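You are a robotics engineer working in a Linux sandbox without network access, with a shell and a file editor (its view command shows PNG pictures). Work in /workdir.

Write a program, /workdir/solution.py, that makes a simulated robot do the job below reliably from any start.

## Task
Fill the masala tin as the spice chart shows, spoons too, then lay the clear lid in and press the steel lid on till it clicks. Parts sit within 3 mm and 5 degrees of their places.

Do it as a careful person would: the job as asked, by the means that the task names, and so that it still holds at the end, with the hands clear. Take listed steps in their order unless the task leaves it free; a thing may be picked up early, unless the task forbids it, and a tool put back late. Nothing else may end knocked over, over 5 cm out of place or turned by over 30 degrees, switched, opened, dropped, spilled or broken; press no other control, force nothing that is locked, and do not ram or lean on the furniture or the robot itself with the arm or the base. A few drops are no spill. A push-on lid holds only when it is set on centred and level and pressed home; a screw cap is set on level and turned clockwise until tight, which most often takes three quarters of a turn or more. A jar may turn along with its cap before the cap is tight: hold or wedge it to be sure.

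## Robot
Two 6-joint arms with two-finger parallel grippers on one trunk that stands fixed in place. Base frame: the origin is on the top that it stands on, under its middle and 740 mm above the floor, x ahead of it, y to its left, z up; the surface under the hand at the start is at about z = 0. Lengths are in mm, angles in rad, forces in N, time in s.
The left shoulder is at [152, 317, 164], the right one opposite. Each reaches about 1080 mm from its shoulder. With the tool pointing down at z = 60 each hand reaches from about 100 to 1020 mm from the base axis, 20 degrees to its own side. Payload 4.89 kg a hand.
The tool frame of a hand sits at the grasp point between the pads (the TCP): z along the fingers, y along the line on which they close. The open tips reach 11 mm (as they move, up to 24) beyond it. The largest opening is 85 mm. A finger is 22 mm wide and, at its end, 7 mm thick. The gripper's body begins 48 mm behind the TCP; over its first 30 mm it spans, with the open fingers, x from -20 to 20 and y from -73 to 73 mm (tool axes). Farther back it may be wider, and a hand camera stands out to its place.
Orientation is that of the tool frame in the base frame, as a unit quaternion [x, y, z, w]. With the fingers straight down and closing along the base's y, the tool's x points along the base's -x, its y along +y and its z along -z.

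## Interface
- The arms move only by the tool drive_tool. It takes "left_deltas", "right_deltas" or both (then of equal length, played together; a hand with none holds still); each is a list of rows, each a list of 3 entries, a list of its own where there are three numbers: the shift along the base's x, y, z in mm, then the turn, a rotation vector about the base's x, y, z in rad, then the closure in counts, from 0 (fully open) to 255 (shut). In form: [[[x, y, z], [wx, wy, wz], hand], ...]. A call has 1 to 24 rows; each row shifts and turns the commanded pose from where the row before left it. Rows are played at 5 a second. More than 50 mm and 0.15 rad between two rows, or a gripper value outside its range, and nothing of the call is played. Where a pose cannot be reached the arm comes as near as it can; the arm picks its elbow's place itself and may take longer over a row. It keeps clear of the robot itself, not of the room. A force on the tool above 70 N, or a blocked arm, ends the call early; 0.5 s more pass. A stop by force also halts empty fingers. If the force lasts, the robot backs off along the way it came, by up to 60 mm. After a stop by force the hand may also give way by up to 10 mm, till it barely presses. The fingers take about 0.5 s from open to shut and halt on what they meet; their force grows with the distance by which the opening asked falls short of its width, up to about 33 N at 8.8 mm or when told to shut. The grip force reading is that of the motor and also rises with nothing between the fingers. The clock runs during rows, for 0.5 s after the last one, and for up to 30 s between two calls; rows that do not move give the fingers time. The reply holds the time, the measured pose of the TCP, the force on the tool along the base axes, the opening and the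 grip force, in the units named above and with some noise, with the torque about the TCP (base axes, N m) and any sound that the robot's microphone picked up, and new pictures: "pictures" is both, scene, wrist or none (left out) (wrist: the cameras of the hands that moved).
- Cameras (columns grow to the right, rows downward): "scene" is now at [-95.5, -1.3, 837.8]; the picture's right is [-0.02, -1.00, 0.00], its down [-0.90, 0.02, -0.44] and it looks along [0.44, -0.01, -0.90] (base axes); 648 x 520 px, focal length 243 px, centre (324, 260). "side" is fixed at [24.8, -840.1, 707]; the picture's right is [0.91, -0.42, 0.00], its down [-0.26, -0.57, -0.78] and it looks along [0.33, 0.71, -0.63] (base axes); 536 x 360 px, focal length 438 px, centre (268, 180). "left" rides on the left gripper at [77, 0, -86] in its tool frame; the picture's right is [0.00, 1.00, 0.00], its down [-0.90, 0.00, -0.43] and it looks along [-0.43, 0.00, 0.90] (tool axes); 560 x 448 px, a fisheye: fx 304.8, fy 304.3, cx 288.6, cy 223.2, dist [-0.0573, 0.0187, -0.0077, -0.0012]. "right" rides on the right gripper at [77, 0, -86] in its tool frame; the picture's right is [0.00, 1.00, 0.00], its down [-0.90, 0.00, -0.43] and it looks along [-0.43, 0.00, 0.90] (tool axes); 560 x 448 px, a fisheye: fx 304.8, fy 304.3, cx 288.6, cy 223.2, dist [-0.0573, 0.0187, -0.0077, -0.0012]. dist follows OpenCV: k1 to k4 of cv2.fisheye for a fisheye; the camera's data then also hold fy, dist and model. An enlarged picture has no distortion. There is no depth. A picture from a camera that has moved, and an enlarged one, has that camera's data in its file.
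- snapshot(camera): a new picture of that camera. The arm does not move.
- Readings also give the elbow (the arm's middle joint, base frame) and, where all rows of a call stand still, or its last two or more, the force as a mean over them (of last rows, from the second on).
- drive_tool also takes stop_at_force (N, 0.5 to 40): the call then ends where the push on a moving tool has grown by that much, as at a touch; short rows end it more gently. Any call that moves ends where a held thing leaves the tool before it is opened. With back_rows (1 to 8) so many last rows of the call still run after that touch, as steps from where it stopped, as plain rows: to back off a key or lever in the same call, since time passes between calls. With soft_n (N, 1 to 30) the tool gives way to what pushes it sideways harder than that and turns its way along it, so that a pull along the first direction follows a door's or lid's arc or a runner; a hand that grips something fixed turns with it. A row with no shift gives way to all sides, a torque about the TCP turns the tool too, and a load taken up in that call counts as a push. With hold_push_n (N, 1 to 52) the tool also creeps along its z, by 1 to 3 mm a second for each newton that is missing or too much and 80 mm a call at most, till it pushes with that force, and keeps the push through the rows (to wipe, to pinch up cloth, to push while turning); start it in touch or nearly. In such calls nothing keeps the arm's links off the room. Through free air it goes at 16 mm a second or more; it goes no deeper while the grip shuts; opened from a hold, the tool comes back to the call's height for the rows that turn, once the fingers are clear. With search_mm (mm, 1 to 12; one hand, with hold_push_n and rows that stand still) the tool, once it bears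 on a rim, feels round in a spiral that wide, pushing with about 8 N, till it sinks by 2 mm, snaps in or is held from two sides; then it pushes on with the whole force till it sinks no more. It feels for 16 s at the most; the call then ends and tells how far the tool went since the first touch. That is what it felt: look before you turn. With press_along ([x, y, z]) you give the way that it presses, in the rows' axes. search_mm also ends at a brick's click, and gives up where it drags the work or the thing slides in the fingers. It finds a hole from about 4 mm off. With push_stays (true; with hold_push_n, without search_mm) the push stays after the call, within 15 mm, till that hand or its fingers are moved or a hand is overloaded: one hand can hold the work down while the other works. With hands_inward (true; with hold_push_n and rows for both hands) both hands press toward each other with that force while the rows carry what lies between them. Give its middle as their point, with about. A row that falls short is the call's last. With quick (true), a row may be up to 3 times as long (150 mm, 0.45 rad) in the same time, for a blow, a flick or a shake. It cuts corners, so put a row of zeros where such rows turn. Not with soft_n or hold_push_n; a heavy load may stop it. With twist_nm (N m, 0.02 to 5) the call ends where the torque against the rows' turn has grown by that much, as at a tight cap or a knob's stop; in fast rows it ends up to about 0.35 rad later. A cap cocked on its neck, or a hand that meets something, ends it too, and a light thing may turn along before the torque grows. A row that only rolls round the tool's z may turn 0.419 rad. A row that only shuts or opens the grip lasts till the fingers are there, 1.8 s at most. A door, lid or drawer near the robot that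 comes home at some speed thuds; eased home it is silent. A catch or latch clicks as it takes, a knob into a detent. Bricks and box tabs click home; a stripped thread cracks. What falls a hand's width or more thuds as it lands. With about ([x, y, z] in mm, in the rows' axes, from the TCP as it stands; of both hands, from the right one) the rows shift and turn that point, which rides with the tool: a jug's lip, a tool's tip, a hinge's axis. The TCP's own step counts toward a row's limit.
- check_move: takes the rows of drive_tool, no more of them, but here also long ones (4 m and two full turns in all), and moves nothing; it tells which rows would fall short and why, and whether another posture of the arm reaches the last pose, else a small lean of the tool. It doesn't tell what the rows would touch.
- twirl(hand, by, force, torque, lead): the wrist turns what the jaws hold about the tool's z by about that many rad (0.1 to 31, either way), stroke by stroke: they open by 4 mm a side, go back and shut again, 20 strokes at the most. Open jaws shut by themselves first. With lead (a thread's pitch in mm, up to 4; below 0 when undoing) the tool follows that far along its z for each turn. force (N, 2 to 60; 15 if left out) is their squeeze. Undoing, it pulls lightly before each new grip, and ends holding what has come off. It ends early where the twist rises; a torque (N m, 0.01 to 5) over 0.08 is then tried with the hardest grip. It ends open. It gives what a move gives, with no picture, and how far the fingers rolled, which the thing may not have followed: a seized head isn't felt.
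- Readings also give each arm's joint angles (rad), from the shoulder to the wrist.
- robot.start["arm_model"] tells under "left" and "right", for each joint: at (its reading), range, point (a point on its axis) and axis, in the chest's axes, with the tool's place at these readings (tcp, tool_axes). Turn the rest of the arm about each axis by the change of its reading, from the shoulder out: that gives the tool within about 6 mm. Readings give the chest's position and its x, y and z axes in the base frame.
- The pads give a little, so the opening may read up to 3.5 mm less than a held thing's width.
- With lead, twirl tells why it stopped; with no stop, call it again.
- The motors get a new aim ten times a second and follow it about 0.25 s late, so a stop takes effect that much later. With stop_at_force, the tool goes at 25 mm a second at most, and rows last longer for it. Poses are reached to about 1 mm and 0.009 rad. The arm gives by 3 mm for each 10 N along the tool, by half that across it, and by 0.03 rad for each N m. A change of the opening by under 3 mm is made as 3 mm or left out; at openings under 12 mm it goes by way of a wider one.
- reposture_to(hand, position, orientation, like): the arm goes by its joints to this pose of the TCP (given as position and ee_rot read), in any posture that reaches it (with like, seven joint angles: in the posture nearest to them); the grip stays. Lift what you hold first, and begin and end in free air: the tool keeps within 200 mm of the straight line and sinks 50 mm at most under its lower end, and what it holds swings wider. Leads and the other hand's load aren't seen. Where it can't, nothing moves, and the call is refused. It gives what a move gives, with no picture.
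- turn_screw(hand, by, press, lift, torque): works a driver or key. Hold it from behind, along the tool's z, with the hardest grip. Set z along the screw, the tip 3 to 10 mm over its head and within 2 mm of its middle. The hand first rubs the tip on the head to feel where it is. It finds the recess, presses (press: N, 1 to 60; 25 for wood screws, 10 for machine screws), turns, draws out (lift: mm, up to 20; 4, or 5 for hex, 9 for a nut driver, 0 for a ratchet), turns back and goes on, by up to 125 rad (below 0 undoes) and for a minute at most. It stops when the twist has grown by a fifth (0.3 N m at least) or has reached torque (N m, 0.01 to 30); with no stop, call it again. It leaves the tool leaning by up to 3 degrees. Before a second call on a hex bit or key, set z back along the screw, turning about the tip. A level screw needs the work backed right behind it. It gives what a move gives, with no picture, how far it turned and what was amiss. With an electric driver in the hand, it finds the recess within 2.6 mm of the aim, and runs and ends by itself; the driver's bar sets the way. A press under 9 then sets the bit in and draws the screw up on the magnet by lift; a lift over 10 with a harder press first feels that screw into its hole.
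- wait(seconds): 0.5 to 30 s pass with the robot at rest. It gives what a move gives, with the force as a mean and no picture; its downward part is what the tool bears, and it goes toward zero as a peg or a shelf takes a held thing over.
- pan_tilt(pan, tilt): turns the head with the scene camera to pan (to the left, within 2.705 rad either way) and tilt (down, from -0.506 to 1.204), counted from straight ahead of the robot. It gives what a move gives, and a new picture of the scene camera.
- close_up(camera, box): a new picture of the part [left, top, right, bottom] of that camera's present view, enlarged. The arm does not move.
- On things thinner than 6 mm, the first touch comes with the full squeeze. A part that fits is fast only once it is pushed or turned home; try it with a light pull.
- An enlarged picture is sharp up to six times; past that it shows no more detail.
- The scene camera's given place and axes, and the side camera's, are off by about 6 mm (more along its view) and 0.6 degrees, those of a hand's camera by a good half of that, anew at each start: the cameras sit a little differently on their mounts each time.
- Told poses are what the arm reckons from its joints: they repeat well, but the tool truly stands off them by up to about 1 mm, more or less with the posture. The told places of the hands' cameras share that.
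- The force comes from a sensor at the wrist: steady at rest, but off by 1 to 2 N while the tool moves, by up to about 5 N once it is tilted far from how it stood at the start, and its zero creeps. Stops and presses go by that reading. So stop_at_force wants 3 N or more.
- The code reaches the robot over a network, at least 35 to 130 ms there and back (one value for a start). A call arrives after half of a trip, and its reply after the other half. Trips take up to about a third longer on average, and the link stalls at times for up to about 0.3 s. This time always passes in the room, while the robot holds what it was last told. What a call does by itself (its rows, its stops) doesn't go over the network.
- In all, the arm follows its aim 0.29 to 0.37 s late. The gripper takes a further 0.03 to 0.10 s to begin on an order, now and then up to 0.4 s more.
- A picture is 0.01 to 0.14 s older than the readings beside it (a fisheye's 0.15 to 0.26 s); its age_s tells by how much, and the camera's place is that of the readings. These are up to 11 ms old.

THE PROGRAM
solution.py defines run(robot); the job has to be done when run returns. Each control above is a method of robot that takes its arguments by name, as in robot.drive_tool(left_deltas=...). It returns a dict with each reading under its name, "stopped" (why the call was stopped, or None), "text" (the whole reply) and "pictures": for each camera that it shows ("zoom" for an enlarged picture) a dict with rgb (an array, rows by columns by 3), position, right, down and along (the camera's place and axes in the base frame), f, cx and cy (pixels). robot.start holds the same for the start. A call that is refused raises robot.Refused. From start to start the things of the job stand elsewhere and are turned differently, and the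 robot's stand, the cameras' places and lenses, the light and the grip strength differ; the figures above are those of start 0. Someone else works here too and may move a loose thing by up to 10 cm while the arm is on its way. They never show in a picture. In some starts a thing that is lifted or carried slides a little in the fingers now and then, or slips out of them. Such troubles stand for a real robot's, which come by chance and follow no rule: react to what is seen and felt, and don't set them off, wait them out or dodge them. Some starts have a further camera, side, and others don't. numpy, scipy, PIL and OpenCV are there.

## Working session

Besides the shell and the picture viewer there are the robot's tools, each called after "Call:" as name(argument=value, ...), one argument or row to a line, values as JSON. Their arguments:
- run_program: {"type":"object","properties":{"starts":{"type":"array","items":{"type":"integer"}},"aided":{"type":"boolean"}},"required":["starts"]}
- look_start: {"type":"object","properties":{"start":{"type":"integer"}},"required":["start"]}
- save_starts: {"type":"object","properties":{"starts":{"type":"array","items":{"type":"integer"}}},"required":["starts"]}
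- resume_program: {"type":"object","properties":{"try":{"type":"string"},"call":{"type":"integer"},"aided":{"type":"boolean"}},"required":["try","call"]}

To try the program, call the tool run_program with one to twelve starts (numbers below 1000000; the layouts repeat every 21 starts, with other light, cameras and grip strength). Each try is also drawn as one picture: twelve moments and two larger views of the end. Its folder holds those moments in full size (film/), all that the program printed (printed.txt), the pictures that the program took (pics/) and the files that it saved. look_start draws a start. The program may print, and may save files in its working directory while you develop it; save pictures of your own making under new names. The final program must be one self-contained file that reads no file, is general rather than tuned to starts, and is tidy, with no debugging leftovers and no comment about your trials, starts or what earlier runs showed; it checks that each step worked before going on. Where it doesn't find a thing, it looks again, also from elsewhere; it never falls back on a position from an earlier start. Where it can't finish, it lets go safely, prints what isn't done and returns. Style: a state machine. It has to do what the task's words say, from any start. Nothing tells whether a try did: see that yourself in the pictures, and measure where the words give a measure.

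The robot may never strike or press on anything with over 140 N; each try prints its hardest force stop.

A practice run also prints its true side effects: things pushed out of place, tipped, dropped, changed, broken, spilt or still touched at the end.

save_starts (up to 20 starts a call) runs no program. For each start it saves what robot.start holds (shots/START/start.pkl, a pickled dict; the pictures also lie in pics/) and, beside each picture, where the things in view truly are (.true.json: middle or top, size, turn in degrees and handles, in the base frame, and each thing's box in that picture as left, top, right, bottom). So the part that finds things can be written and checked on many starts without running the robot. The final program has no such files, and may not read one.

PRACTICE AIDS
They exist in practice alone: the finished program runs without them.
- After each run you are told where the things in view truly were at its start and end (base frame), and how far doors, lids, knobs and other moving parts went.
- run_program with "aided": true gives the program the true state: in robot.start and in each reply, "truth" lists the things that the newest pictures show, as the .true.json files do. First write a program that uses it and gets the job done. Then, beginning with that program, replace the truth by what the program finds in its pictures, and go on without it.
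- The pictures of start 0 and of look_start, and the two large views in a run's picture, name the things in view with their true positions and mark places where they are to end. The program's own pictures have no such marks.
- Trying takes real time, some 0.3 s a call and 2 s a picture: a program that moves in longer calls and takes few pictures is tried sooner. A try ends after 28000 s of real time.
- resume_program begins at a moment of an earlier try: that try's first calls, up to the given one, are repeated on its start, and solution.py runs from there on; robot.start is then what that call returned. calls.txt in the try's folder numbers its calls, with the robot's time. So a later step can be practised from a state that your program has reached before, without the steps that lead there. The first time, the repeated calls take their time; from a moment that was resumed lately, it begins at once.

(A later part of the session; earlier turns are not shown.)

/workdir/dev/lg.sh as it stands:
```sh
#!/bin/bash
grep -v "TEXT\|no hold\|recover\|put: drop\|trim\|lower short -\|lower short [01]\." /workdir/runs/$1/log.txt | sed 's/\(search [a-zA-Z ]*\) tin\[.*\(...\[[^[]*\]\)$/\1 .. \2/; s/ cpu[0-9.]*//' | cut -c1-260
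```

```bash
cd /workdir; cat src/1_geometry.py src/2_world.py
```

```text
"""Fills a masala tin as its spice chart shows, lays the clear lid in and presses the steel lid on.

Lengths are in mm, angles in rad. A pose is [x, y, z, yaw, pitch]: the fingers always close along a
level line, and with pitch 0 they point straight down.
"""
import re
from collections import Counter
from contextlib import contextmanager
from copy import copy
from dataclasses import dataclass, field, replace
from enum import Enum, auto
from functools import cached_property, partial
from itertools import product

import cv2
import numpy as np
from scipy import ndimage
from scipy.optimize import least_squares, linear_sum_assignment
from scipy.signal import fftconvolve
from scipy.spatial.transform import Rotation


class Trouble(Exception):
    """A step did not work."""


# ---------------------------------------------------------------------------------- geometry

UP = np.array([0.0, 0.0, 1.0])


def heading(angle):
    """The level unit vector at this angle from the base's x."""
    return np.stack([np.cos(angle), np.sin(angle), np.zeros_like(angle)], -1)


def bearing(vector):
    return np.arctan2(vector[..., 1], vector[..., 0])


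def wrap(angle):
    return (angle + np.pi) % (2 * np.pi) - np.pi


def around(count):
    return np.arange(count) * 2 * np.pi / count


def length(vector):
    return np.sqrt(np.einsum("...i,...i", vector, vector))


def apart(a, b):
    """The level distance between two points."""
    return np.hypot(a[..., 0] - b[..., 0], a[..., 1] - b[..., 1])


def to_segment(points, start, end):
    along = end - start
    share = np.clip(((points - start) * along).sum(-1) / (along * along).sum(-1), 0, 1)
    return length(points - start - share[..., None] * along)


def turned(vector, angle):
    """The vector turned about the vertical."""
    return vector[0] * heading(angle) + vector[1] * heading(angle + np.pi / 2) + vector[2] * UP


def tool_axes(poses):
    """The tool's x, y and z as the columns of a matrix."""
    ahead, pitch = heading(poses[..., 3]), poses[..., 4, None]
    x = np.sin(pitch) * UP - np.cos(pitch) * ahead
    z = -np.cos(pitch) * UP - np.sin(pitch) * ahead
    return np.stack([x, np.cross(z, x), z], -1)


def shifted(poses, shift):
    moved = np.array(poses, float)
    moved[..., :3] += shift
    return moved


def backed_off(poses, distance):
    return shifted(poses, -np.asarray(distance)[..., None] * tool_axes(poses)[..., 2])


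def steps_along(path, step, turn):
    """Poses along a chain of poses, without its first, at most a step and a turn apart."""
    poses = []
    for a, b in zip(path, path[1:]):
        count = int(max(length(b[:3] - a[:3]) / step, length(b[3:] - a[3:]) / turn)) + 1
        poses.append(np.linspace(a, b, count + 1)[1:])
    return np.concatenate(poses)


# ---------------------------------------------------------------------------------- the robot's body

SIDES = {"left": 1, "right": -1}
SHOULDERS = {hand: np.array([60.0, 420 * side, 164]) for hand, side in SIDES.items()}
WIDE_OPEN = 85.0
FINGER_HALF_WIDTH = 11.0
FINGER_OUTLINE = (  # height over the tip, distance from the pad's face, half width
    [(height, out, FINGER_HALF_WIDTH) for height in (0, 12, 24, 37) for out in (0, 7)]
    + [(height, 13.4, 7) for height in (7, 17, 28, 39)] + [(44, 22, 12), (51, 32, 14)])
UPPER_ARM, FOREARM, WRIST_OFFSET, WRIST_LINK, WRIST_TO_TCP = 425, 392, 134, 100, 242
MAST = [(np.array(a, float), np.array(b, float), radius) for a, b, radius in (
    ([-10, 0, 0], [-165, 0, 620], 32), ([0, 0, -20], [0, 0, 15], 60), ([-100, 0, 95], [55, 0, 95], 22))]


def from_feet(points):
    """The level distance to the feet of the mast and of the arms."""
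    return np.min([apart(points, UP) - 55] + [apart(points, shoulder) - 70 for shoulder in SHOULDERS.values()], 0)


def tip_reach(opening):
    """How far the fingertips stand beyond the TCP."""
    return np.interp(opening, [0, 20, 40, 58, 70, WIDE_OPEN], [24, 24, 22.5, 19.4, 16.2, 11])


def finger_points(opening):
    """Points on the fingers' surfaces, in the tool frame."""
    return np.array([[x * half_width, side * (opening / 2 + out), tip_reach(opening) - height]
                     for x, side, (height, out, half_width) in product((-1, 0, 1), (-1, 1), FINGER_OUTLINE)])


def hand_spheres(opening):
    """Spheres round the gripper's links, body and camera: rows of centre (tool frame) and radius."""
    links = [[0, side * y, z, 18] for side in (-1, 1) for y, z in (
        (19 + opening / 2, -38), (35 + 0.3 * opening, -55), (50 + opening / 10, -75))]
    return np.array(links + [[0, 0, -z, 40] for z in (88, 112, 136, 160)] + [[72, 0, -95, 26]], float)


def sight_line(distance):
    """Points from a hand's camera most of the way to a point so far beyond the TCP, in the tool frame."""
    return np.linspace([77, 0, -60], [0, 0, distance], 12)[:-3]


class Skeleton:
    """One arm's links for a batch of poses, with the elbow up."""

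    def __init__(self, hand, poses):
        poses = np.atleast_2d(poses)
        self.tcp, self.axes = poses[:, :3], tool_axes(poses)
        side, pointing = SIDES[hand], self.axes[..., 2]
        shoulder = np.tile(SHOULDERS[hand], (len(poses), 1))
        wrist = self.tcp - WRIST_TO_TCP * pointing
        radius, towards = apart(wrist, shoulder), bearing(wrist - shoulder)
        self.pan = towards + side * np.arcsin(np.minimum(1, WRIST_OFFSET / radius))
        ahead, leftward = heading(self.pan), heading(self.pan + np.pi / 2)
        offset = -side * leftward
        link = np.cross(pointing, leftward)
        link /= length(link)[:, None]
        bend = wrist - WRIST_LINK * link
        out, rise = ((bend - shoulder) * ahead).sum(1), bend[:, 2] - shoulder[:, 2]
        span = np.hypot(out, rise)
        cosine = (UPPER_ARM ** 2 + span ** 2 - FOREARM ** 2) / (2 * UPPER_ARM * span)
        lift = (np.arctan2(rise, out) + np.arccos(np.clip(cosine, -1, 1)))[:, None]
        elbow = shoulder + UPPER_ARM * (np.cos(lift) * ahead + np.sin(lift) * UP)
        spare_turn = np.pi - np.abs(self.pan - poses[:, 3])
        self.in_reach = ((radius > WRIST_OFFSET + 30) & (span < UPPER_ARM + FOREARM - 25)
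                         & (np.abs(towards) < 2.4) & (spare_turn * np.cos(poses[:, 4]) > 0.15))
        self.links = {
            "base": (shoulder - 200 * UP, shoulder + 20 * UP, 65),
            "housing": (shoulder + 38 * offset, shoulder + 158 * offset, 62),
            "upper arm": (shoulder + 138 * offset, elbow + 138 * offset, 58),
            "elbow": (elbow + 158 * offset, elbow, 62),
            "forearm": (elbow, bend - 127 * offset, 48),
            "wrist 1": (bend - 147 * offset, bend - 7 * offset, 42),
            "wrist 2": (bend - 15 * link, bend + 110 * link, 42),
            "wrist 3": (wrist - 20 * pointing, wrist + 70 * pointing, 42)}

    def from_tool(self, points):
        return self.tcp[:, None] + points @ self.axes.transpose(0, 2, 1)

    def spheres(self, *names):
        """Centres and radii of spheres strung along these links."""
        centres = [np.linspace(*self.links[name][:2], 5, axis=1) for name in names]
        return np.concatenate(centres, 1), np.repeat([self.links[name][2] for name in names], 5)

    def capsules(self, opening):
        """The whole arm at its first pose, as rows of start, end and radius."""
        y, tip = opening / 2 + 4, tip_reach(opening) - 3
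        parts = [([0, 0, -88], [0, 0, -170], 42), ([30, 0, -110], [72, 0, -95], 26)]
        for side in (-1, 1):
            parts += [([x, side * y, tip], [x, side * y, tip - 34], 5) for x in (-7.5, 0, 7.5)]
            parts += [([0, side * (y + 6), tip - 9], [0, side * (y + 7), -30], 10),
                      ([0, side * (y + 14), -38], [0, side * 50, -80], 22),
                      ([0, side * (y + 6), -40], [0, 0, -75], 22)]
        hand = [(*self.from_tool(np.array([a, b], float))[0], radius) for a, b, radius in parts]
        return [(a[0], b[0], radius) for a, b, radius in self.links.values()] + hand


def twist(hand, poses):
    """How far the wrist is turned from the middle of its range."""
    return Skeleton(hand, poses).pan - poses[..., 3]


# ---------------------------------------------------------------------------------- the things

@dataclass(frozen=True)
class Kind:
    """A round part: its solid as rings (inner radius, outer radius, top) and its rim (radius, height).

    waist is the height of its middle or, for a lid, of its knob's middle.
    """
    name: str
    rings: tuple
    rim: tuple
    waist: float

    @property
    def middle(self):
        return self.waist * UP

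    @property
    def radius(self):
        return max(ring[1] for ring in self.rings)

    @property
    def height(self):
        return max(ring[2] for ring in self.rings)

    def middle_height(self, tilt):
        """How high its middle is over what it rests on, when it is tilted."""
        return self.waist * np.abs(np.cos(tilt)) + self.radius * np.sin(tilt)


TIN_FLOOR, SPICE_TOP, RING_RADIUS = 4.0, 24.0, 60.5
BOWL_OFFSET, HANDLE_HALF_WIDTH = 11.0, 4.0
TIN = Kind("tin", ((92, 95, 66), (0, 95, TIN_FLOOR)), (94.3, 66), 33)
CUP = Kind("cup", ((25.5, 29, 40), (0, 29, SPICE_TOP)), (28.6, 40), 20)
TIPPED_CUP_RINGS = ((0, 35, 55),)
SPOON = Kind("spoon", ((0, 21, 10),), (10, 10), 5)
CLEAR_LID = Kind("clear lid", ((0, 90.5, 3), (0, 9, 18)), (91, 4), 11)
STEEL_LID = Kind("steel lid", ((0, 99, 16), (0, 15, 36)), (94.7, 14.8), 27)
LIDS = (CLEAR_LID, STEEL_LID)
COUNTS = {STEEL_LID: 1, TIN: 1, CLEAR_LID: 1, CUP: 7, SPOON: 2}
SEATS = {(TIN, CUP): TIN_FLOOR, (CUP, SPOON): SPICE_TOP,  # how high a part sits in another
         (TIN, CLEAR_LID): TIN_FLOOR + CUP.height, (TIN, STEEL_LID): 54.0}


def play(host, kind):
    """How far off the middle of a host a part can be and still count as in it."""
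    return max(host.radius - kind.radius, 0) + 12


@dataclass(eq=False)
class Thing:
    """A part, the middle of its underside and, for a spoon, where its handle points."""
    kind: Kind
    place: np.ndarray
    yaw: float = 0.0
    spice: str = ""
    colours: list = field(default_factory=list)  # of its spice against the table, one for each sighting
    misses: int = 0  # how many views in a row have not borne it out
    fallen: bool = False  # it is not known yet which way up it has landed
    flipped: bool = False
    tilt: float = 0.0  # toward its yaw, if it lies askew; its place is then as if it lay level about the same middle

    def __str__(self):
        return f"{self.spice} {self.kind.name}".strip()

    @property
    def upset(self):
        return self.flipped or self.tilt > 0

    @property
    def rim_height(self):
        return 2.0 if self.flipped else self.kind.rim[1]

    def distance(self, points):
        radius, height = apart(points, self.place), points[..., 2] - self.place[2]
        nearest = np.inf
        for inner, outer, top in TIPPED_CUP_RINGS if self.tilt and self.kind is CUP else self.kind.rings:
            beside = np.maximum(inner - radius, radius - outer) if inner else radius - outer
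            above = height - top
            outside = np.hypot(np.maximum(beside, 0), np.maximum(above, 0))
            nearest = np.minimum(nearest, outside + np.minimum(np.maximum(beside, above), 0))
        return nearest

    def contour(self):
        """Points along the edge that shows best from above, and their level outward normals."""
        radius, height = self.kind.rim[0], self.rim_height
        normals = heading(around(int(40 + radius)))
        if self.kind is not SPOON:
            return self.place + radius * normals + height * UP, normals
        bowl = heading(np.linspace(0.7, 2 * np.pi - 0.7, 24))
        sides = [[along, side * HANDLE_HALF_WIDTH, 0, 0, side, 0] for along in range(1, 20, 2) for side in (-1, 1)]
        end = [[SPOON.radius, across, 0, 1, 0, 0] for across in (-2, 0, 2)]
        points, normals = np.hsplit(np.vstack([np.hstack([radius * bowl - [BOWL_OFFSET, 0, 0], bowl]), sides, end]), 2)
        turn = Rotation.from_rotvec(self.yaw * UP)
        return self.place + turn.apply(points) + height * UP, turn.apply(normals)

    def circle(self, radius, height):
        return self.place + radius * heading(around(24)) + height * UP

    def outline(self):
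        """Points round the part's widest ring."""
        _, radius, top = self.kind.rings[0]
        ring = self.place + radius * heading(around(int(10 + radius / 4)))
        return np.concatenate([ring, ring + top * UP])


@dataclass(eq=False)
class Board:
    """A sheet on a stand that leans back: the middle of its lower edge, and the way its back points."""
    HEIGHT, DEPTH, LEAN = 268.0, 193.0, 0.49
    width: float
    foot: np.ndarray
    yaw: float

    def point(self, right, up):
        """The place on the sheet so far to the right of its middle and so far up from its lower edge."""
        slope = np.sin(self.LEAN) * heading(self.yaw) + np.cos(self.LEAN) * UP
        return self.foot + np.multiply.outer(right, heading(self.yaw - np.pi / 2)) + np.multiply.outer(up, slope)

    def corners(self, margin=0.0):
        right, top = self.width / 2 + margin, self.HEIGHT / np.cos(self.LEAN) + margin
        return self.point(np.array([-right, right, right, -right]), np.array([-margin, -margin, top, top]))

    def outline(self):
        """Points all over the sheet and the ground that its stand covers."""
        low_left, low_right, _, top_left = self.corners(3)
        edge = np.linspace(low_left, low_right, 12)
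        return np.concatenate([edge + share * way for share in np.linspace(0, 1, 12)
                               for way in (top_left - low_left, self.DEPTH * heading(self.yaw))])

    def distance(self, points):
        deep, right = (points - self.foot) @ heading(self.yaw), (points - self.foot) @ heading(self.yaw - np.pi / 2)
        before = points[..., 2] * np.sin(self.LEAN) - deep * np.cos(self.LEAN)
        beside = np.abs(right) - self.width / 2
        facing = np.maximum.reduce([before, -deep, deep - self.DEPTH, points[..., 2] - self.HEIGHT])
        return np.hypot(np.maximum(beside, 0), np.maximum(facing, 0)) + np.minimum(np.maximum(beside, facing), 0)


@dataclass(eq=False)
class Table:
    """The table's top: the way it faces, and its near right and far left corners along its own axes."""
    WALL_GAP = 90.0
    yaw: float
    low: np.ndarray
    high: np.ndarray

    def own(self, points):
        return points @ heading(self.yaw + np.array([0, np.pi / 2])).T

    def inset(self, points):
        own = self.own(points)
        return np.minimum(own - self.low, self.high - own).min(-1)

    def reach_under(self, boards):
        """Widens the top to where boards that hide it stand."""
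        self.high = np.max([self.high] + [self.own(board.corners()).max(0) for board in boards], 0)

    def distance(self, points):
        """To the walls that stand beyond its far and left edges."""
        return (self.high + self.WALL_GAP - self.own(points)).min(-1)


class World:
    """What the robot knows of its surroundings."""

    def __init__(self):
        self.table, self.boards, self.things, self.arms = None, [], [], []
        self.mirages = []  # places where a part was thought to lie, but did not

    def all(self, kind):
        return [thing for thing in self.things if thing.kind is kind]

    def loose(self):
        """The things that stand on the table itself."""
        return [thing for thing in self.things if thing.place[2] == 0]

    @contextmanager
    def changed(self, removed, added=()):
        """The world for a while with some things taken out and others put in."""
        things, self.things = self.things, [thing for thing in self.things if thing not in removed] + list(added)
        try:
            yield
        finally:
            self.things = things

    def support(self, kind, place):
        """The height of what a part of this kind stands on at a place."""
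        return max([0.0] + [host.place[2] + SEATS[host.kind, kind] for host in self.things
                            if (host.kind, kind) in SEATS and apart(place, host.place) < play(host.kind, kind)])

    def could_hold(self, thing):
        """Whether a part could lie there without cutting through the robot or the wall of another part."""
        if sum(apart(thing.place, place) < 15 for place in self.mirages) > 1:
            return False
        points = thing.contour()[0]
        walls = [apart(points, other.place) - other.kind.rim[0] for other in self.things
                 if other.kind in (TIN, CUP) and other.place[2] + other.kind.height > thing.place[2] + 14]
        return from_feet(points).min() > -5 and not any(wall.min() < -5 and wall.max() > 3 for wall in walls)

    def room(self, points, skip=()):
        """How far points are from the walls, the boards and the things."""
        gaps = [self.table.distance(points)] + [board.distance(points) - 8 for board in self.boards]
        return np.min(gaps + [thing.distance(points) for thing in self.things if thing not in skip], 0)

    def margins(self, arm, poses, opening, load=None, skip=()):
        """For each pose, the room left to the surroundings and the room left to the robot itself.

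        load holds points of a carried thing in the tool frame.
        """
        body = Skeleton(arm.hand, poses)
        count = len(body.tcp)
        solid = finger_points(opening) if load is None else np.concatenate([finger_points(opening), load])
        spheres = hand_spheres(opening)
        solid, hand = body.from_tool(solid), body.from_tool(spheres[:, :3])
        wrist, wrist_radii = body.spheres("wrist 1", "wrist 2", "wrist 3")
        upper, upper_radii = body.spheres("upper arm", "elbow", "forearm")
        front, front_radii = np.concatenate([hand, wrist], 1), np.r_[spheres[:, 3], wrist_radii]
        whole, whole_radii = np.concatenate([front, upper], 1), np.r_[front_radii, upper_radii]

        room = [self.room(solid, skip), self.room(front, skip) - front_radii,
                self.room(upper, self.things) - upper_radii, front[..., 2] - front_radii + 8]
        own = [np.where(body.in_reach, np.inf, -100.0).reshape(count, 1)]
        for name in ("base", "housing", "upper arm"):
            start, end, radius = body.links[name]
            own.append(to_segment(solid, start[:, None], end[:, None]) - radius - 22)
            own.append(to_segment(front, start[:, None], end[:, None]) - front_radii - radius - 32)
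        for start, end, radius in MAST:
            own.append(to_segment(solid, start, end) - radius)
            own.append(to_segment(whole, start, end) - whole_radii - radius)
        for other in self.arms:
            if other is not arm:
                for start, end, radius in other.at_rest[:10]:
                    own.append(to_segment(whole, start, end) - whole_radii - radius - 35)
                own.append(to_segment(solid, *other.at_rest[0][:2]) - 90)
        return np.concatenate(room, 1).min(1), np.concatenate(own, 1).min(1)
```

```bash
cd /workdir/dev; cat log.py x_riml.py x_rim.py x_rims.py; cat l2.sh
```

```text
# ---- development logging
import pickle,time
np.set_printoptions(suppress=True,precision=1,linewidth=200)
_logfile=open('log.txt','w');_print=print
def print(*a):_print(*a,file=_logfile,flush=True)
LOG=dict(views=[],dumps=[],job=None,state='',n=0,truth={})
_call=Rig.call
def _logged_call(self,control,**a):
    r=_call(self,control,**a);LOG['n']+=1
    if isinstance(r,dict):
        if r.get('truth') and r.get('pictures'):LOG['now']=r['truth']
        if control=='drive_tool' and ('hold_push_n' in a or any(w in r['text'] for w in('click','thud','sound','heard'))):print('   TEXT',[l for l in r['text'].split('\n') if not l.startswith(('left_','right_','chest','head','time'))][:6])
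    return r
Rig.call=_logged_call
_view=Rig.view
def _logged_view(self,picture,arm=None):
    v=_view(self,picture,arm);v.truth=LOG.get('now',[]);j=LOG['job']
    v.index=len(LOG['views'])
    LOG['views'].append(dict(pic={k:(cv2.imencode('.png',x)[1] if k=='rgb' else x) for k,x in picture.items()},truth=v.truth,hand=arm and arm.hand,state=LOG['state'],call=LOG['n'],
        readings={k:x for k,x in self.readings.items() if k.endswith(('position','ee_rot','grip_width'))},err=arm and arm.camera_error,
        step=str(j.step),held=j.hold and (str(j.hold.thing),j.hold.carried(j.arm.pose).place,j.hold.carried(j.arm.pose).yaw),
        things=[(t.kind.name,t.spice,t.place.copy(),t.yaw) for t in self.world.things],table=self.world.table and (self.world.table.yaw,self.world.table.low,self.world.table.high)))
    return v
Rig.view=_logged_view
def _dump(j):
    w=j.world
    return pickle.dumps(dict(call=LOG['n'],step=str(j.step),table=(w.table.yaw,w.table.low,w.table.high),boards=[(b.width,b.foot,b.yaw) for b in w.boards],things=[(t.kind.name,t.place,t.yaw,t.spice,t.colours,t.misses,t.fallen,t.flipped,t.tilt) for t in w.things],
      steps=[(s.kind.name,s.spice,s.slot,w.things.index(s.thing) if s.thing else None,dict(s.tries)) for s in j.steps],pattern=j.pattern_yaw,arm=j.arm.hand,arms=[(a.closure,a.camera_error,a.rest,a.at_rest) for a in w.arms]))
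def _restore(j,d):
    K={k.name:k for k in COUNTS};w=j.world;w.table=Table(*d['table']);w.boards=[Board(*b) for b in d['boards']];w.things=[Thing(K[t[0]],*t[1:]) for t in d['things']]
    j.steps=[Step(K[k],s,n,None if i is None else w.things[i],Counter(t)) for k,s,n,i,t in d['steps']];j.pattern_yaw=d['pattern']
    for a,x in zip(w.arms,d['arms']):
        a.closure,a.camera_error,a.rest,a.at_rest=x
        if a.hand==d['arm']:j.arm=a
    j.strayed=set(j.missing());j.last_seen=j.arm.position*[1,1,0] if d["step"]!="None" else None
    if d["step"]=="None":j.strayed=set()
    Job.survey=lambda self:State.CHOOSE;LOG['n']=d['call']
def _wrap_state(name):
    f=getattr(Job,name)
    def g(self):
        if name=='choose':LOG['dumps'].append(_dump(self))
        LOG['state']=name;t0=time.process_time();n0=LOG['n']
        try:return f(self)
        finally:
            if name!='choose':
                x=''
                if name=='approach' and self.pick:x=f'{self.pick.arm.hand} {self.pick.pose*[1,1,1,57.3,57.3]} w{self.pick.grip.width} a{self.pick.grip.along:.0f} o{self.pick.opening} direct {self.pick.direct} s{self.pick.score:.0f}'
                if name=='inspect' and self.world.all(TIN):x=' '.join(f'{s.spice[:4]}{s.kind.name[:2]}:{apart(s.thing.place,self.target(s).place):.1f}'+('/%.1fdeg'%np.degrees(wrap(s.thing.yaw-self.target(s).yaw)) if s.kind is SPOON else '') for s in self.steps if s.thing and s.thing.place[2]>0)
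                if name in('search','calibrate'):x=' '.join(f'{t.kind.name[:3]}{t.place[:2].round()}' for t in self.world.things)
                if name=='inspect' and str(self.step)=='clear lid' and 'now' in LOG:x+=' TRUE '+_judge(LOG['now'])
                if name=='examine':t=self.world.things[-1];x=f'{t} {t.place} yaw {np.degrees(t.yaw):.0f} tilt {np.degrees(t.tilt):.0f} {t.flipped}  mir {len(self.world.mirages)} true '+str([(o['centre'],o['tilt']) for o in LOG.get('now',[]) if apart(np.array(o['centre']),t.place)<25])
                if name=='grasp':x='w %.1f'%self.arm.opening+' dF '+str(self.arm.reading('force')-LOG.get('F',0))
                print(f"[{n0}] t{self.rig.readings['time_s']:.0f} cpu{time.process_time()-t0:.1f} {name} {self.step} {x}")
    setattr(Job,name,g)
for _s in State:_wrap_state(_s.name.lower())
_lower=Job.lower
def _l(self,pose,**k):
    e=self.arm.position[:2]-pose[:2];r=_lower(self,pose,**k);print('   lower short %.1f'%r,'above',e,'xy err',self.arm.position[:2]-pose[:2],'F',self.arm.reading('force'));return r
Job.lower=_l
_ch=Job.check_hold
def _c(self,view):
    o=self.hold.offset;r=_ch(self,view)
    if not r or length(self.hold.offset-o)>1.5:print('   hold',r,self.hold.offset-o,'w',self.arm.opening)
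    return r
Job.check_hold=_c
_holds=Grip.holds
def _h(self,arm):
    r=_holds(self,arm)
    if not r:print('   no hold',arm.opening,arm.reading('gripper_force'))
    return r
Grip.holds=_h
_fc=fit_camera
def fit_camera(s):
    r=_fc(s);print('   camera',len(s),r[0]*[1,1,1,1e3,1e3,1e3],'spread %.2f'%r[1]);return r
_fa=find_askew
def find_askew(views,world,kind,centre,random):
    r=_fa(views,world,kind,centre,random);print('   askew',kind.name,centre,'views',[v.index for v in views],'score %.2f'%DBG[-1][0],DBG[-1][1]);return r
_su0=side_up
def side_up(views,spoon):
    r=_su0(views,spoon);print('   side',[(round(float(a),1),b.flipped) for a,b in DBG[-1][1:]]);return r
_fg=Job.forget
def _f(self,t):print('   forget',t,t.place);_fg(self,t)
Job.forget=_f
_lc=locate
def locate(view,world,thing,carried=()):
    r=_lc(view,world,thing,carried)
    if r is None or apart(r.place,thing.place)>3:print('   locate',thing,thing.place,'->',r and r.place,'view',getattr(view,'index',None))
    return r
_mh=measure_held
def measure_held(view,thing):
    r=_mh(view,thing)
    if r is None:print('   held unseen, view',view.index)
    return r
_tr=Arm.trim
def _t(self,pose):
    a=self.position[:2]-pose[:2];_tr(self,pose)
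    if np.abs(a).max()>.65:print('   trim',a,'->',self.position[:2]-pose[:2])
Arm.trim=_t
def _judge(T):
    g=lambda n:[t for t in T if t['name']==n];z=lambda t:complex(*t['centre'][:2])
    try:
        c=z(g('masala tin')[0]);names='chilli coriander mustard turmeric cumin cardamom'.split()
        P=np.array([z(g(n+' cup')[0])-c for n in names]);Q=60.5*np.exp(-1j*around(6));a=np.angle((P*Q.conj()).sum());Q=Q*np.exp(1j*a)
        sp=[(round(float(np.abs(z(t)-c-Q[[0,3]]).min()),1),round(float(np.degrees(wrap(np.radians(t['yaw']+90)-a)))),t['centre'][2]) for t in g('spice spoon')]
        return 'salt %.1f ring %s yaw %.1f spoons %s lids %s tilts %s'%(abs(z(g('salt cup')[0])-c),np.abs(P-Q),np.degrees(a),sp,[(round(abs(z(t)-c),1),t['centre'][2]) for t in g('clear inner lid')+g('masala tin lid')],[(t['name'],t['tilt']) for t in T if t['tilt']>1])
    except IndexError:return 'incomplete truth'
def run(robot):
    job=LOG['job']=Job(robot)
    if 'RESUME' in globals():_restore(job,pickle.loads(RESUME))
    try:
        job.run()
        if robot.start.get('truth'):_print('JUDGE',_judge(robot.pan_tilt(pan=0,tilt=1.15)['truth']))
    finally:
        pickle.dump(LOG['dumps'],open('dumps.pkl','wb'));[pickle.dump(LOG['views'][k:k+70],open('views%s.pkl'%('_%02d'%(k//70) if k else ''),'wb')) for k in range(0,len(LOG['views']),70)];_print('closed',job.closed,'troubles',[str(t)[:70] for t in job.troubles][:5],'tries',' '.join(f"{s}:{''.join(k[:2]+str(n) for k,n in s.tries.items())}" for s in job.steps if sum(s.tries.values())>3+2*(s.kind in LIDS) or s.tries['nudge']))

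_set_in=Job.set_in
RNG=np.random.default_rng()
XN={CLEAR_LID:NC,STEEL_LID:NS}
def _trial(self,pose,above):
    arm,step=self.arm,self.step
    if not XN.get(step.kind):return _set_in(self,pose,above)
    XN[step.kind]-=1;step.tries.clear();self.troubles.clear();step.failed.clear()
    r=RNG.uniform(5,185);out=heading(RNG.uniform(-1.5,1.5))
    try:arm.move(shifted(above,r*out+4*UP))
    except Trouble:pass
    at=self.hold.carried(arm.pose).place*[1,1,0]
    arm.set_opening(self.hold.grip.width+12);arm.lift(25,10);arm.set_opening(0)
    v=arm.look()
    t=[t for t in self.rig.call('pan_tilt',pan=0,tilt=1.15)['truth']+v.truth if t['name']==('clear inner lid' if step.kind is CLEAR_LID else 'masala tin lid')]
    for f in (print,_print):
        f('DROP',LOG['n'],step,'r %.0f'%r,*(['->r %.0f'%apart(np.array(t[0]['centre']),self.tin.place),'moved %.0f'%apart(np.array(t[0]['centre']),at),t[0]['centre'][2],t[0]['tilt']] if t else []))
    raise Trouble('dropped')
Job.set_in=_trial

_set_in=Job.set_in
RNG=np.random.default_rng()
XN=[3]
def _trial(self,pose,above):
    arm,step=self.arm,self.step
    if step.kind is not CUP:raise SystemExit
    if step.slot==0 or RNG.random()<.35 or step.tries['drop'] or XN[0]==0:return _set_in(self,pose,above)
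    XN[0]-=1;step.tries.clear();step.tries['drop']=1
    r=RNG.uniform(66,122);out=heading(bearing(self.target(step).place-self.tin.place))
    try:arm.move(shifted(above,(r-60.5)*out+4*UP))
    except Trouble:pass
    at=self.hold.carried(arm.pose).place*[1,1,0]
    arm.set_opening(self.hold.grip.width+12);arm.lift(15,10);arm.set_opening(0)
    v=arm.look()
    t=[t for t in self.rig.call('pan_tilt',pan=0,tilt=1.15)['truth']+v.truth if t['name']==str(step)]
    for f in (print,_print):
        f('DROP',LOG['n'],step,'r %.0f'%r,'w',self.pick.grip.width,*(['->r %.0f'%apart(np.array(t[0]['centre']),self.tin.place),'moved %.0f'%apart(np.array(t[0]['centre']),at),t[0]['centre'][2],t[0]['tilt']] if t else []))
    raise Trouble('dropped')
Job.set_in=_trial
_ap=Job.approach
def _a(self):
    if self.step.kind is not CUP:_print('CUPS DONE');return State.FINISH
    return _ap(self)
Job.approach=_a

_set_in=Job.set_in
RNG=np.random.default_rng()
XN=[5]
def _trial(self,pose,above):
    arm,step=self.arm,self.step
    if step.kind is not SPOON or XN[0]==0:return _set_in(self,pose,above)
    XN[0]-=1;step.tries.clear();self.troubles.clear();step.failed.clear()
    r=RNG.uniform(62,112);out=heading(bearing(self.target(step).place-self.tin.place))
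    try:arm.move(shifted(above,(r-60.5)*out+4*UP))
    except Trouble:pass
    at=self.hold.carried(arm.pose).place*[1,1,0]
    arm.set_opening(self.hold.grip.width+12);arm.lift(15,10);arm.set_opening(0)
    v=arm.look()
    t=sorted([t for t in self.rig.call('pan_tilt',pan=0,tilt=1.15)['truth']+v.truth if 'spoon' in t['name']],key=lambda t:apart(np.array(t['centre']),at))
    for f in (print,_print):
        f('DROP',LOG['n'],step,'r %.0f'%r,*(['->r %.0f'%apart(np.array(t[0]['centre']),self.tin.place),'moved %.0f'%apart(np.array(t[0]['centre']),at),t[0]['centre'][2],t[0]['tilt']] if t else []))
    raise Trouble('dropped')
Job.set_in=_trial
_ap=Job.approach
def _a(self):
    if self.step.kind in LIDS:_print('SPOONS DONE');return State.FINISH
    return _ap(self)
Job.approach=_a
#!/bin/bash
r=${1:-$(ls /workdir/runs | tail -1)}
/workdir/dev/lg.sh $r | sed 's/saltcu.*cardcu:[0-9.]*//; s/chilsp.*turmsp:[^ ]*//; s/  */ /g' | grep -v "^ forget\|grasp [a-z]* [a-z]* w\|\] t[0-9]* put" | cut -c1-165
```

```bash
cd /workdir; cat src/3_view.py src/5_arm.py
```

```text
# ---------------------------------------------------------------------------------- pictures

class View:
    """A picture with its camera, and how far each pixel sees before the robot itself is in the way.

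    slack is how far the camera's height may be off.
    """

    def __init__(self, picture, capsules, slack=0.0):
        self.picture, self.capsules, self.slack = picture, capsules, slack
        self.position = np.array(picture["position"], float)
        self.axes = np.column_stack([picture[name] for name in ("right", "down", "along")])
        self.log = np.log(picture["rgb"].astype(np.float32) + 8)
        self.sight = np.full(self.log.shape[:2], 1e5, np.float32)
        spheres = [(centre, 1.05 * radius + 1.5) for start, end, radius in capsules
                   for centre in np.linspace(start, end, int(2 * length(end - start) / radius) + 2)]
        for centre, radius in sorted(spheres, key=lambda sphere: -length(sphere[0] - self.position)):
            self._hide_sphere(centre, radius)
        if "dist" in picture:
            rows, columns = np.indices(self.sight.shape)
            self.sight[np.hypot(columns - picture["cx"], rows - picture["cy"]) > 0.93 * picture["f"]] = 0

    def _hide_sphere(self, centre, radius):
        distance = length(centre - self.position)
        if distance > radius + 5:
            ring = heading(around(16))[:, :2] @ np.linalg.svd((centre - self.position)[None])[2][1:]
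            self._hide(centre + radius / np.sqrt(1 - (radius / distance) ** 2) * ring, distance)

    def _hide(self, outline, beyond=0.0):
        pixels = self.project(outline)
        pixels = pixels[np.abs(pixels).max(1) < 9000]
        if len(pixels) > 2:
            cv2.fillConvexPoly(self.sight, cv2.convexHull(pixels.astype(np.int32)), beyond)

    def corrected(self, axes, error):
        """The same picture with its camera shifted and turned by an error that is given in these axes."""
        turn = Rotation.from_rotvec(axes @ error[3:])
        directions = dict(zip(("right", "down", "along"), turn.apply(self.axes.T)))
        return View({**self.picture, **directions, "position": self.position + axes @ error[:3]}, self.capsules)

    def without(self, things, rims=()):
        """The same view with what these things hide masked out, and what lies within the rims of others."""
        view = copy(self)
        view.sight = self.sight.copy()
        for thing in things:
            view._hide(thing.outline())
        for thing in rims:
            view._hide(thing.circle(thing.kind.radius + 3, thing.rim_height))
        return view

    def project(self, points):
        """Columns and rows of points; those that the lens cannot see land far outside."""
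        lens, local = self.picture, (points - self.position) @ self.axes
        off_axis = np.hypot(local[..., 0], local[..., 1]) + 1e-9
        angle = np.arctan2(off_axis, local[..., 2])
        if "dist" in lens:
            spread = angle * np.polyval([*lens["dist"][::-1], 1], angle ** 2)
        else:
            spread = np.tan(angle)
        pixels = local[..., :2] * (spread / off_axis)[..., None] * [lens["f"], lens.get("fy", lens["f"])]
        return np.where(angle[..., None] < 1.3, pixels + [lens["cx"] - 0.5, lens["cy"] - 0.5], -1e4)

    def sample(self, points):
        """Log colours at a grid of points, and which of the points are in plain view."""
        pixels = self.project(points).astype(np.float32)
        colours = cv2.remap(self.log, pixels, None, cv2.INTER_LINEAR, borderMode=cv2.BORDER_REPLICATE)
        return colours, cv2.remap(self.sight, pixels, None, cv2.INTER_NEAREST) > length(points - self.position)

    def sees(self, points):
        return self.sample(points[None])[1][0]

    def grain(self, point):
        """The size of a pixel at this point."""
        return length(point - self.position) / self.picture["f"]

    def colour(self, points):
        """The middling colour of those points that are in view, against the table's."""
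        colours, seen = self.sample(points[None])
        return np.median(colours[seen], 0) - self.table_colour if seen.mean() > 0.25 else np.full(3, np.nan)

    @cached_property
    def table_colour(self):
        """The commonest colour of the surface before the robot."""
        colours, seen = self.sample(grid([0, -650], [550, 650], 10))
        colours = colours[seen]
        if len(colours) < 20:
            raise Trouble("the table is out of sight")
        colour = np.median(colours, 0)
        for width in (0.15, 0.08):
            offsets = length(tint(colours - colour))
            colour = np.median(colours[offsets <= max(width, np.percentile(offsets, 20))], 0)
        return colour


def grid(low, high, pitch, height=0.0):
    """Points over a level rectangle; x runs along the first index."""
    x, y = (np.arange(low[axis], high[axis], pitch) for axis in (0, 1))
    return np.stack(np.broadcast_arrays(x[:, None], y[None], height), -1).astype(float)


def tint(colours):
    """Log colours without their brightness."""
    return colours - colours.mean(-1, keepdims=True)


def best_run(sums):
    """The start and the end of the stretch with the greatest total."""
    totals = np.r_[0, np.cumsum(sums)]
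    end = np.argmax(totals - np.minimum.accumulate(totals))
    return np.argmin(totals[:end + 1]), end


def find_table(views):
    """The rectangle that holds the most of the table's colour and the least of other colours."""
    pitch, half = 8, 1400
    points = grid([-half, -half], [half + 1, half + 1], pitch)
    evidence, counts = np.zeros((2, *points.shape[:2]), np.float32)
    for view in views:
        colours, seen = view.sample(points)
        offset = cv2.GaussianBlur(colours, None, 0.7) - view.table_colour
        seen &= offset.min(-1) < 0.4
        evidence += seen * np.clip(2 - length(tint(offset)) / 0.02, -1, 1)
        counts += seen
    evidence = evidence / np.maximum(counts, 1) - 0.01
    fits = []
    for yaw in np.arange(-45, 45, 0.5):
        aligned = cv2.warpAffine(evidence, cv2.getRotationMatrix2D((half / pitch,) * 2, -yaw, 1), evidence.shape)
        across = (half - 400) // pitch, (half + 400) // pitch
        for _ in range(2):
            along = best_run(aligned[:, slice(*across)].sum(1))
            across = best_run(aligned[slice(*along)].sum(0))
        low, high = (np.array([along, across]).T - 0.5) * pitch - half
        fits.append((aligned[slice(*along), slice(*across)].sum(), Table(np.radians(yaw), low, high)))
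    table = max(fits, key=lambda fit: fit[0])[1]
    if (table.high - table.low).min() < 400:
        raise Trouble("the table is out of sight")
    return table


# ---------------------------------------------------------------------------------- moving

POSE_WEIGHTS = np.array([1, 1, 1, 90, 200])  # mm that a rad of yaw or of pitch counts for


def effort(a, b):
    return length((a - b) * POSE_WEIGHTS)


def plan_path(free, start, goal, low, high, random):
    """A chain of poses from start to goal that passes free(): straight, over the top, or by two growing trees."""

    def clear_part(*path):
        poses = steps_along(path, 10, 0.07)
        blocked = np.flatnonzero(~free(poses))
        return poses[:blocked[0]] if len(blocked) else poses, not len(blocked)

    def shortened(path):
        path = [path[0], *steps_along(path, 60, 0.5)]
        kept = [0]
        while kept[-1] < len(path) - 1:
            ahead = range(len(path) - 1, kept[-1] + 1, -1)
            kept.append(next((i for i in ahead if clear_part(path[kept[-1]], path[i])[1]), kept[-1] + 1))
        return [path[i] for i in kept]

    if clear_part(start, goal)[1]:
        return [start, goal]
    for height in np.linspace(min(start[2], goal[2]), high[2], 6)[1:]:
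        path = [start, *(shifted(end, max(0, height - end[2]) * UP) for end in (start, goal)), goal]
        if clear_part(*path)[1]:
            return shortened(path)
    trees = [[[start]], [[goal]]]
    for attempt in range(500):
        aim, branches = random.uniform(low, high), {}
        aim[2] = random.choice([aim[2], high[2]])
        for side in (attempt % 2, 1 - attempt % 2):
            branch = min(trees[side], key=lambda branch: effort(branch[-1], aim))
            poses, arrived = clear_part(branch[-1], aim)
            if not arrived and len(poses) < 4:
                break
            aim = aim if arrived else poses[len(poses) * 2 // 3]
            branches[side] = branch + [aim]
            trees[side].append(branches[side])
            if arrived and len(branches) == 2:
                return shortened(branches[0] + branches[1][-2::-1])
    return None


class Rig:
    """The link to the robot, with its latest readings."""

    def __init__(self, robot):
        self.robot, self.readings = robot, dict(robot.start)
        self.world = World()
        self.world.arms = [Arm(self, hand) for hand in SIDES]
        self.random = np.random.default_rng(0)
        self.heard_click = False

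    def call(self, control, **arguments):
        try:
            reply = getattr(self.robot, control)(**arguments)
        except self.robot.Refused as refusal:
            raise Trouble(f"{control} was refused: {refusal}") from refusal
        if isinstance(reply, dict):
            self.readings.update(reply)
            self.heard_click |= bool(re.search(r"heard:.*(click|snap)", reply["text"]))
        return reply

    def view(self, picture, arm=None):
        """A View of a picture taken just now; arm is the one that the camera rides on."""
        capsules = MAST + [capsule for each in self.world.arms for capsule in each.capsules()]
        view = View(picture, capsules, slack=12 if arm else 0)
        return view if arm is None or arm.camera_error is None else view.corrected(arm.axes, arm.camera_error)


class Arm:
    """One arm with its gripper and camera."""

    def __init__(self, rig, hand):
        self.rig, self.hand = rig, hand
        self.closure = 0
        self.camera_error = None
        self.rest, self.at_rest = self.pose, self.capsules()
        self.take_aim(self.pose)

    def reading(self, name):
        return np.array(self.rig.readings[f"{self.hand}_{name}"], float)

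    @property
    def position(self):
        return self.reading("position")

    @property
    def axes(self):
        return Rotation.from_quat(self.reading("ee_rot")).as_matrix()

    @property
    def opening(self):
        return float(self.reading("grip_width"))

    @property
    def pose(self):
        axes = self.axes
        angles = np.arctan2(-axes[0, 1], axes[1, 1]), np.arctan2(axes[2, 0], -axes[2, 2])
        return self.unwound(np.r_[self.position, angles][None])[0]

    def unwound(self, poses):
        """The same poses with their yaw on the turn that the wrist has to take."""
        poses, pan = poses.copy(), Skeleton(self.hand, poses).pan
        poses[:, 3] = pan + wrap(poses[:, 3] - pan)
        return poses

    def capsules(self):
        return Skeleton(self.hand, self.pose).capsules(self.opening)

    def look(self):
        return self.rig.view(self.rig.call("snapshot", camera=self.hand)["pictures"][self.hand], self)

    def rows(self, poses):
        shifts = np.diff(np.vstack([self.aim, poses[:, :3]]), axis=0)
        turns = Rotation.from_matrix(np.concatenate([self.aim_axes[None], tool_axes(poses)]))
        turns = (turns[1:] * turns[:-1].inv()).as_rotvec()
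        return [[shift.tolist(), turn.tolist(), self.closure] for shift, turn in zip(shifts, turns)]

    def still(self, count):
        return [[[0, 0, 0], [0, 0, 0], self.closure]] * count

    def drive(self, rows, **options):
        return self.rig.call("drive_tool", **{f"{self.hand}_deltas": rows}, **options)

    def take_aim(self, pose):
        """Notes the pose that the arm is told to hold, which the next rows start from.

        The arm stands up to half of its finest step off that pose; what is beyond that is drift.
        """
        miss, slip = self.position - pose[:3], Rotation.from_matrix(self.axes @ tool_axes(pose).T).as_rotvec()
        self.aim = self.position - 0.75 * np.clip(miss, -0.55, 0.55)
        self.aim_axes = Rotation.from_rotvec(-0.75 * np.clip(slip, -0.005, 0.005)).as_matrix() @ self.axes

    def play(self, rows, **options):
        """Plays rows and comes to rest; tells whether a touch ended them."""
        rows = rows + self.still(1)
        for first in range(0, len(rows), 24):
            stop = self.drive(rows[first:first + 24], **options)["stopped"]
            if stop:
                self.take_aim(self.pose)
                if "as much as was asked" in stop:
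                    return True
                raise Trouble(stop)
        return False

    def move(self, *poses, step=40, **options):
        """Goes straight from pose to pose; tells whether a touch ended the move."""
        touched = self.play(self.rows(steps_along([self.pose, *poses], step, 0.125)), **options)
        self.take_aim(self.pose if touched else poses[-1])
        return touched

    def trim(self, pose):
        """Comes as near to a pose, on the level, as the arm's finest step allows."""
        for _ in range(2):
            miss = pose[:2] - self.position[:2]
            if np.abs(miss).max() > 0.65:
                self.play([[[*miss, 0], [0, 0, 0], self.closure]])
                self.take_aim(self.pose)

    def lift(self, height, step, **options):
        """Goes straight up, or down, and leaves the rest of the pose just as it is; tells of a touch."""
        count = int(abs(height) / step) + 1
        touched = self.play([[[0, 0, height / count], [0, 0, 0], self.closure]] * count, **options)
        self.take_aim(self.pose)
        return touched

    def glide(self, stroke):
        """Shifts and turns slowly on the level, and keeps whatever pressure it has."""
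        count = int(effort(stroke, 0) / 4) + 1
        self.play([[[*stroke[:2] / count, 0], [0, 0, stroke[3] / count], self.closure]] * count)
        self.take_aim(self.pose)

    def set_opening(self, opening):
        self.closure = int(np.clip(round(255 * (1 - opening / WIDE_OPEN)), 0, 255))
        self.drive(self.still(1))

    def allows(self, path):
        """Whether the robot itself finds a chain of poses in reach."""
        step = max(25, sum(effort(a, b) for a, b in zip(path, path[1:])) / max(1, 23 - len(path)))
        rows = self.rows(steps_along(path, step, step / POSE_WEIGHTS[3]))
        return "every row is in reach" in self.rig.call("check_move", **{f"{self.hand}_deltas": rows[:24]})["text"]

    def route(self, goal, load=None, skip=(), then=(), also=None, opening=None):
        """A path to the goal that keeps clear of everything, from whose end the poses in then can be reached.

        also may give a further margin that the poses have to keep.
        """
        ends, carrying = np.array([self.pose, goal]), load is not None

        def margins(poses):
            room, own = self.rig.world.margins(self, poses, opening or self.opening, load, skip)
            return np.column_stack([room, own, also(poses) if also else np.zeros(len(poses))])

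        at_ends = margins(ends) - 1.5
        low = np.r_[ends[:, :2].min(0) - 220, ends[:, 2].min(), ends[:, 3].min() - 1, ends[:, 4].min()]
        ceiling = max(*ends[:, 2], TIN.height + 20 + load[:, 2].max()) if carrying else ends[:, 2].max() + 220
        high = np.r_[ends[:, :2].max(0) + 220, ceiling, ends[:, 3].max() + 1, ends[:, 4].max()]
        for wanted_own in (0, 12, 25):
            def free(poses):
                """The margins may start out as small as they are at the ends, but have to grow."""
                away = effort(poses[:, None], ends)[..., None]
                least = np.minimum((at_ends + away * [0.15, 0.05, 0.5]).min(1), [14 if carrying else 25, wanted_own, 0])
                return (margins(poses) >= least).all(1)

            path = plan_path(free, *ends, low, high, self.rig.random)
            if path is None:
                break
            if self.allows([*path, *then]):
                return path
        return None

    def follow(self, path, step=40):
        self.move(*path[1:], step=step)
        if effort(self.pose, path[-1]) > 12:
            raise Trouble(f"the {self.hand} arm fell short of its aim")

    def travel(self, goal, **options):
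        path = self.route(goal, **options)
        if path is None:
            raise Trouble(f"the {self.hand} arm has no clear way")
        self.follow(path)

    def choose_rest(self):
        """Moves high up and off to its own side, where it waits while the other arm works."""
        angles = SIDES[self.hand] * np.arange(-0.5, 1.0, 0.1)
        places = SHOULDERS[self.hand] + 320 * heading(angles) + 240 * UP
        poses = np.column_stack([places, angles, np.zeros_like(angles)])
        room, own = self.rig.world.margins(self, poses, WIDE_OPEN)
        self.rest = poses[np.argmax(np.minimum(room, 50) + np.minimum(own, 10) - 40 * np.abs(angles - angles[6]))]
        self.move(shifted(self.pose, (self.rest[2] - self.pose[2]) * UP))
        self.park()
        self.at_rest = self.capsules()

    def park(self):
        if effort(self.pose, self.rest) > 15:
            self.travel(self.rest)
```

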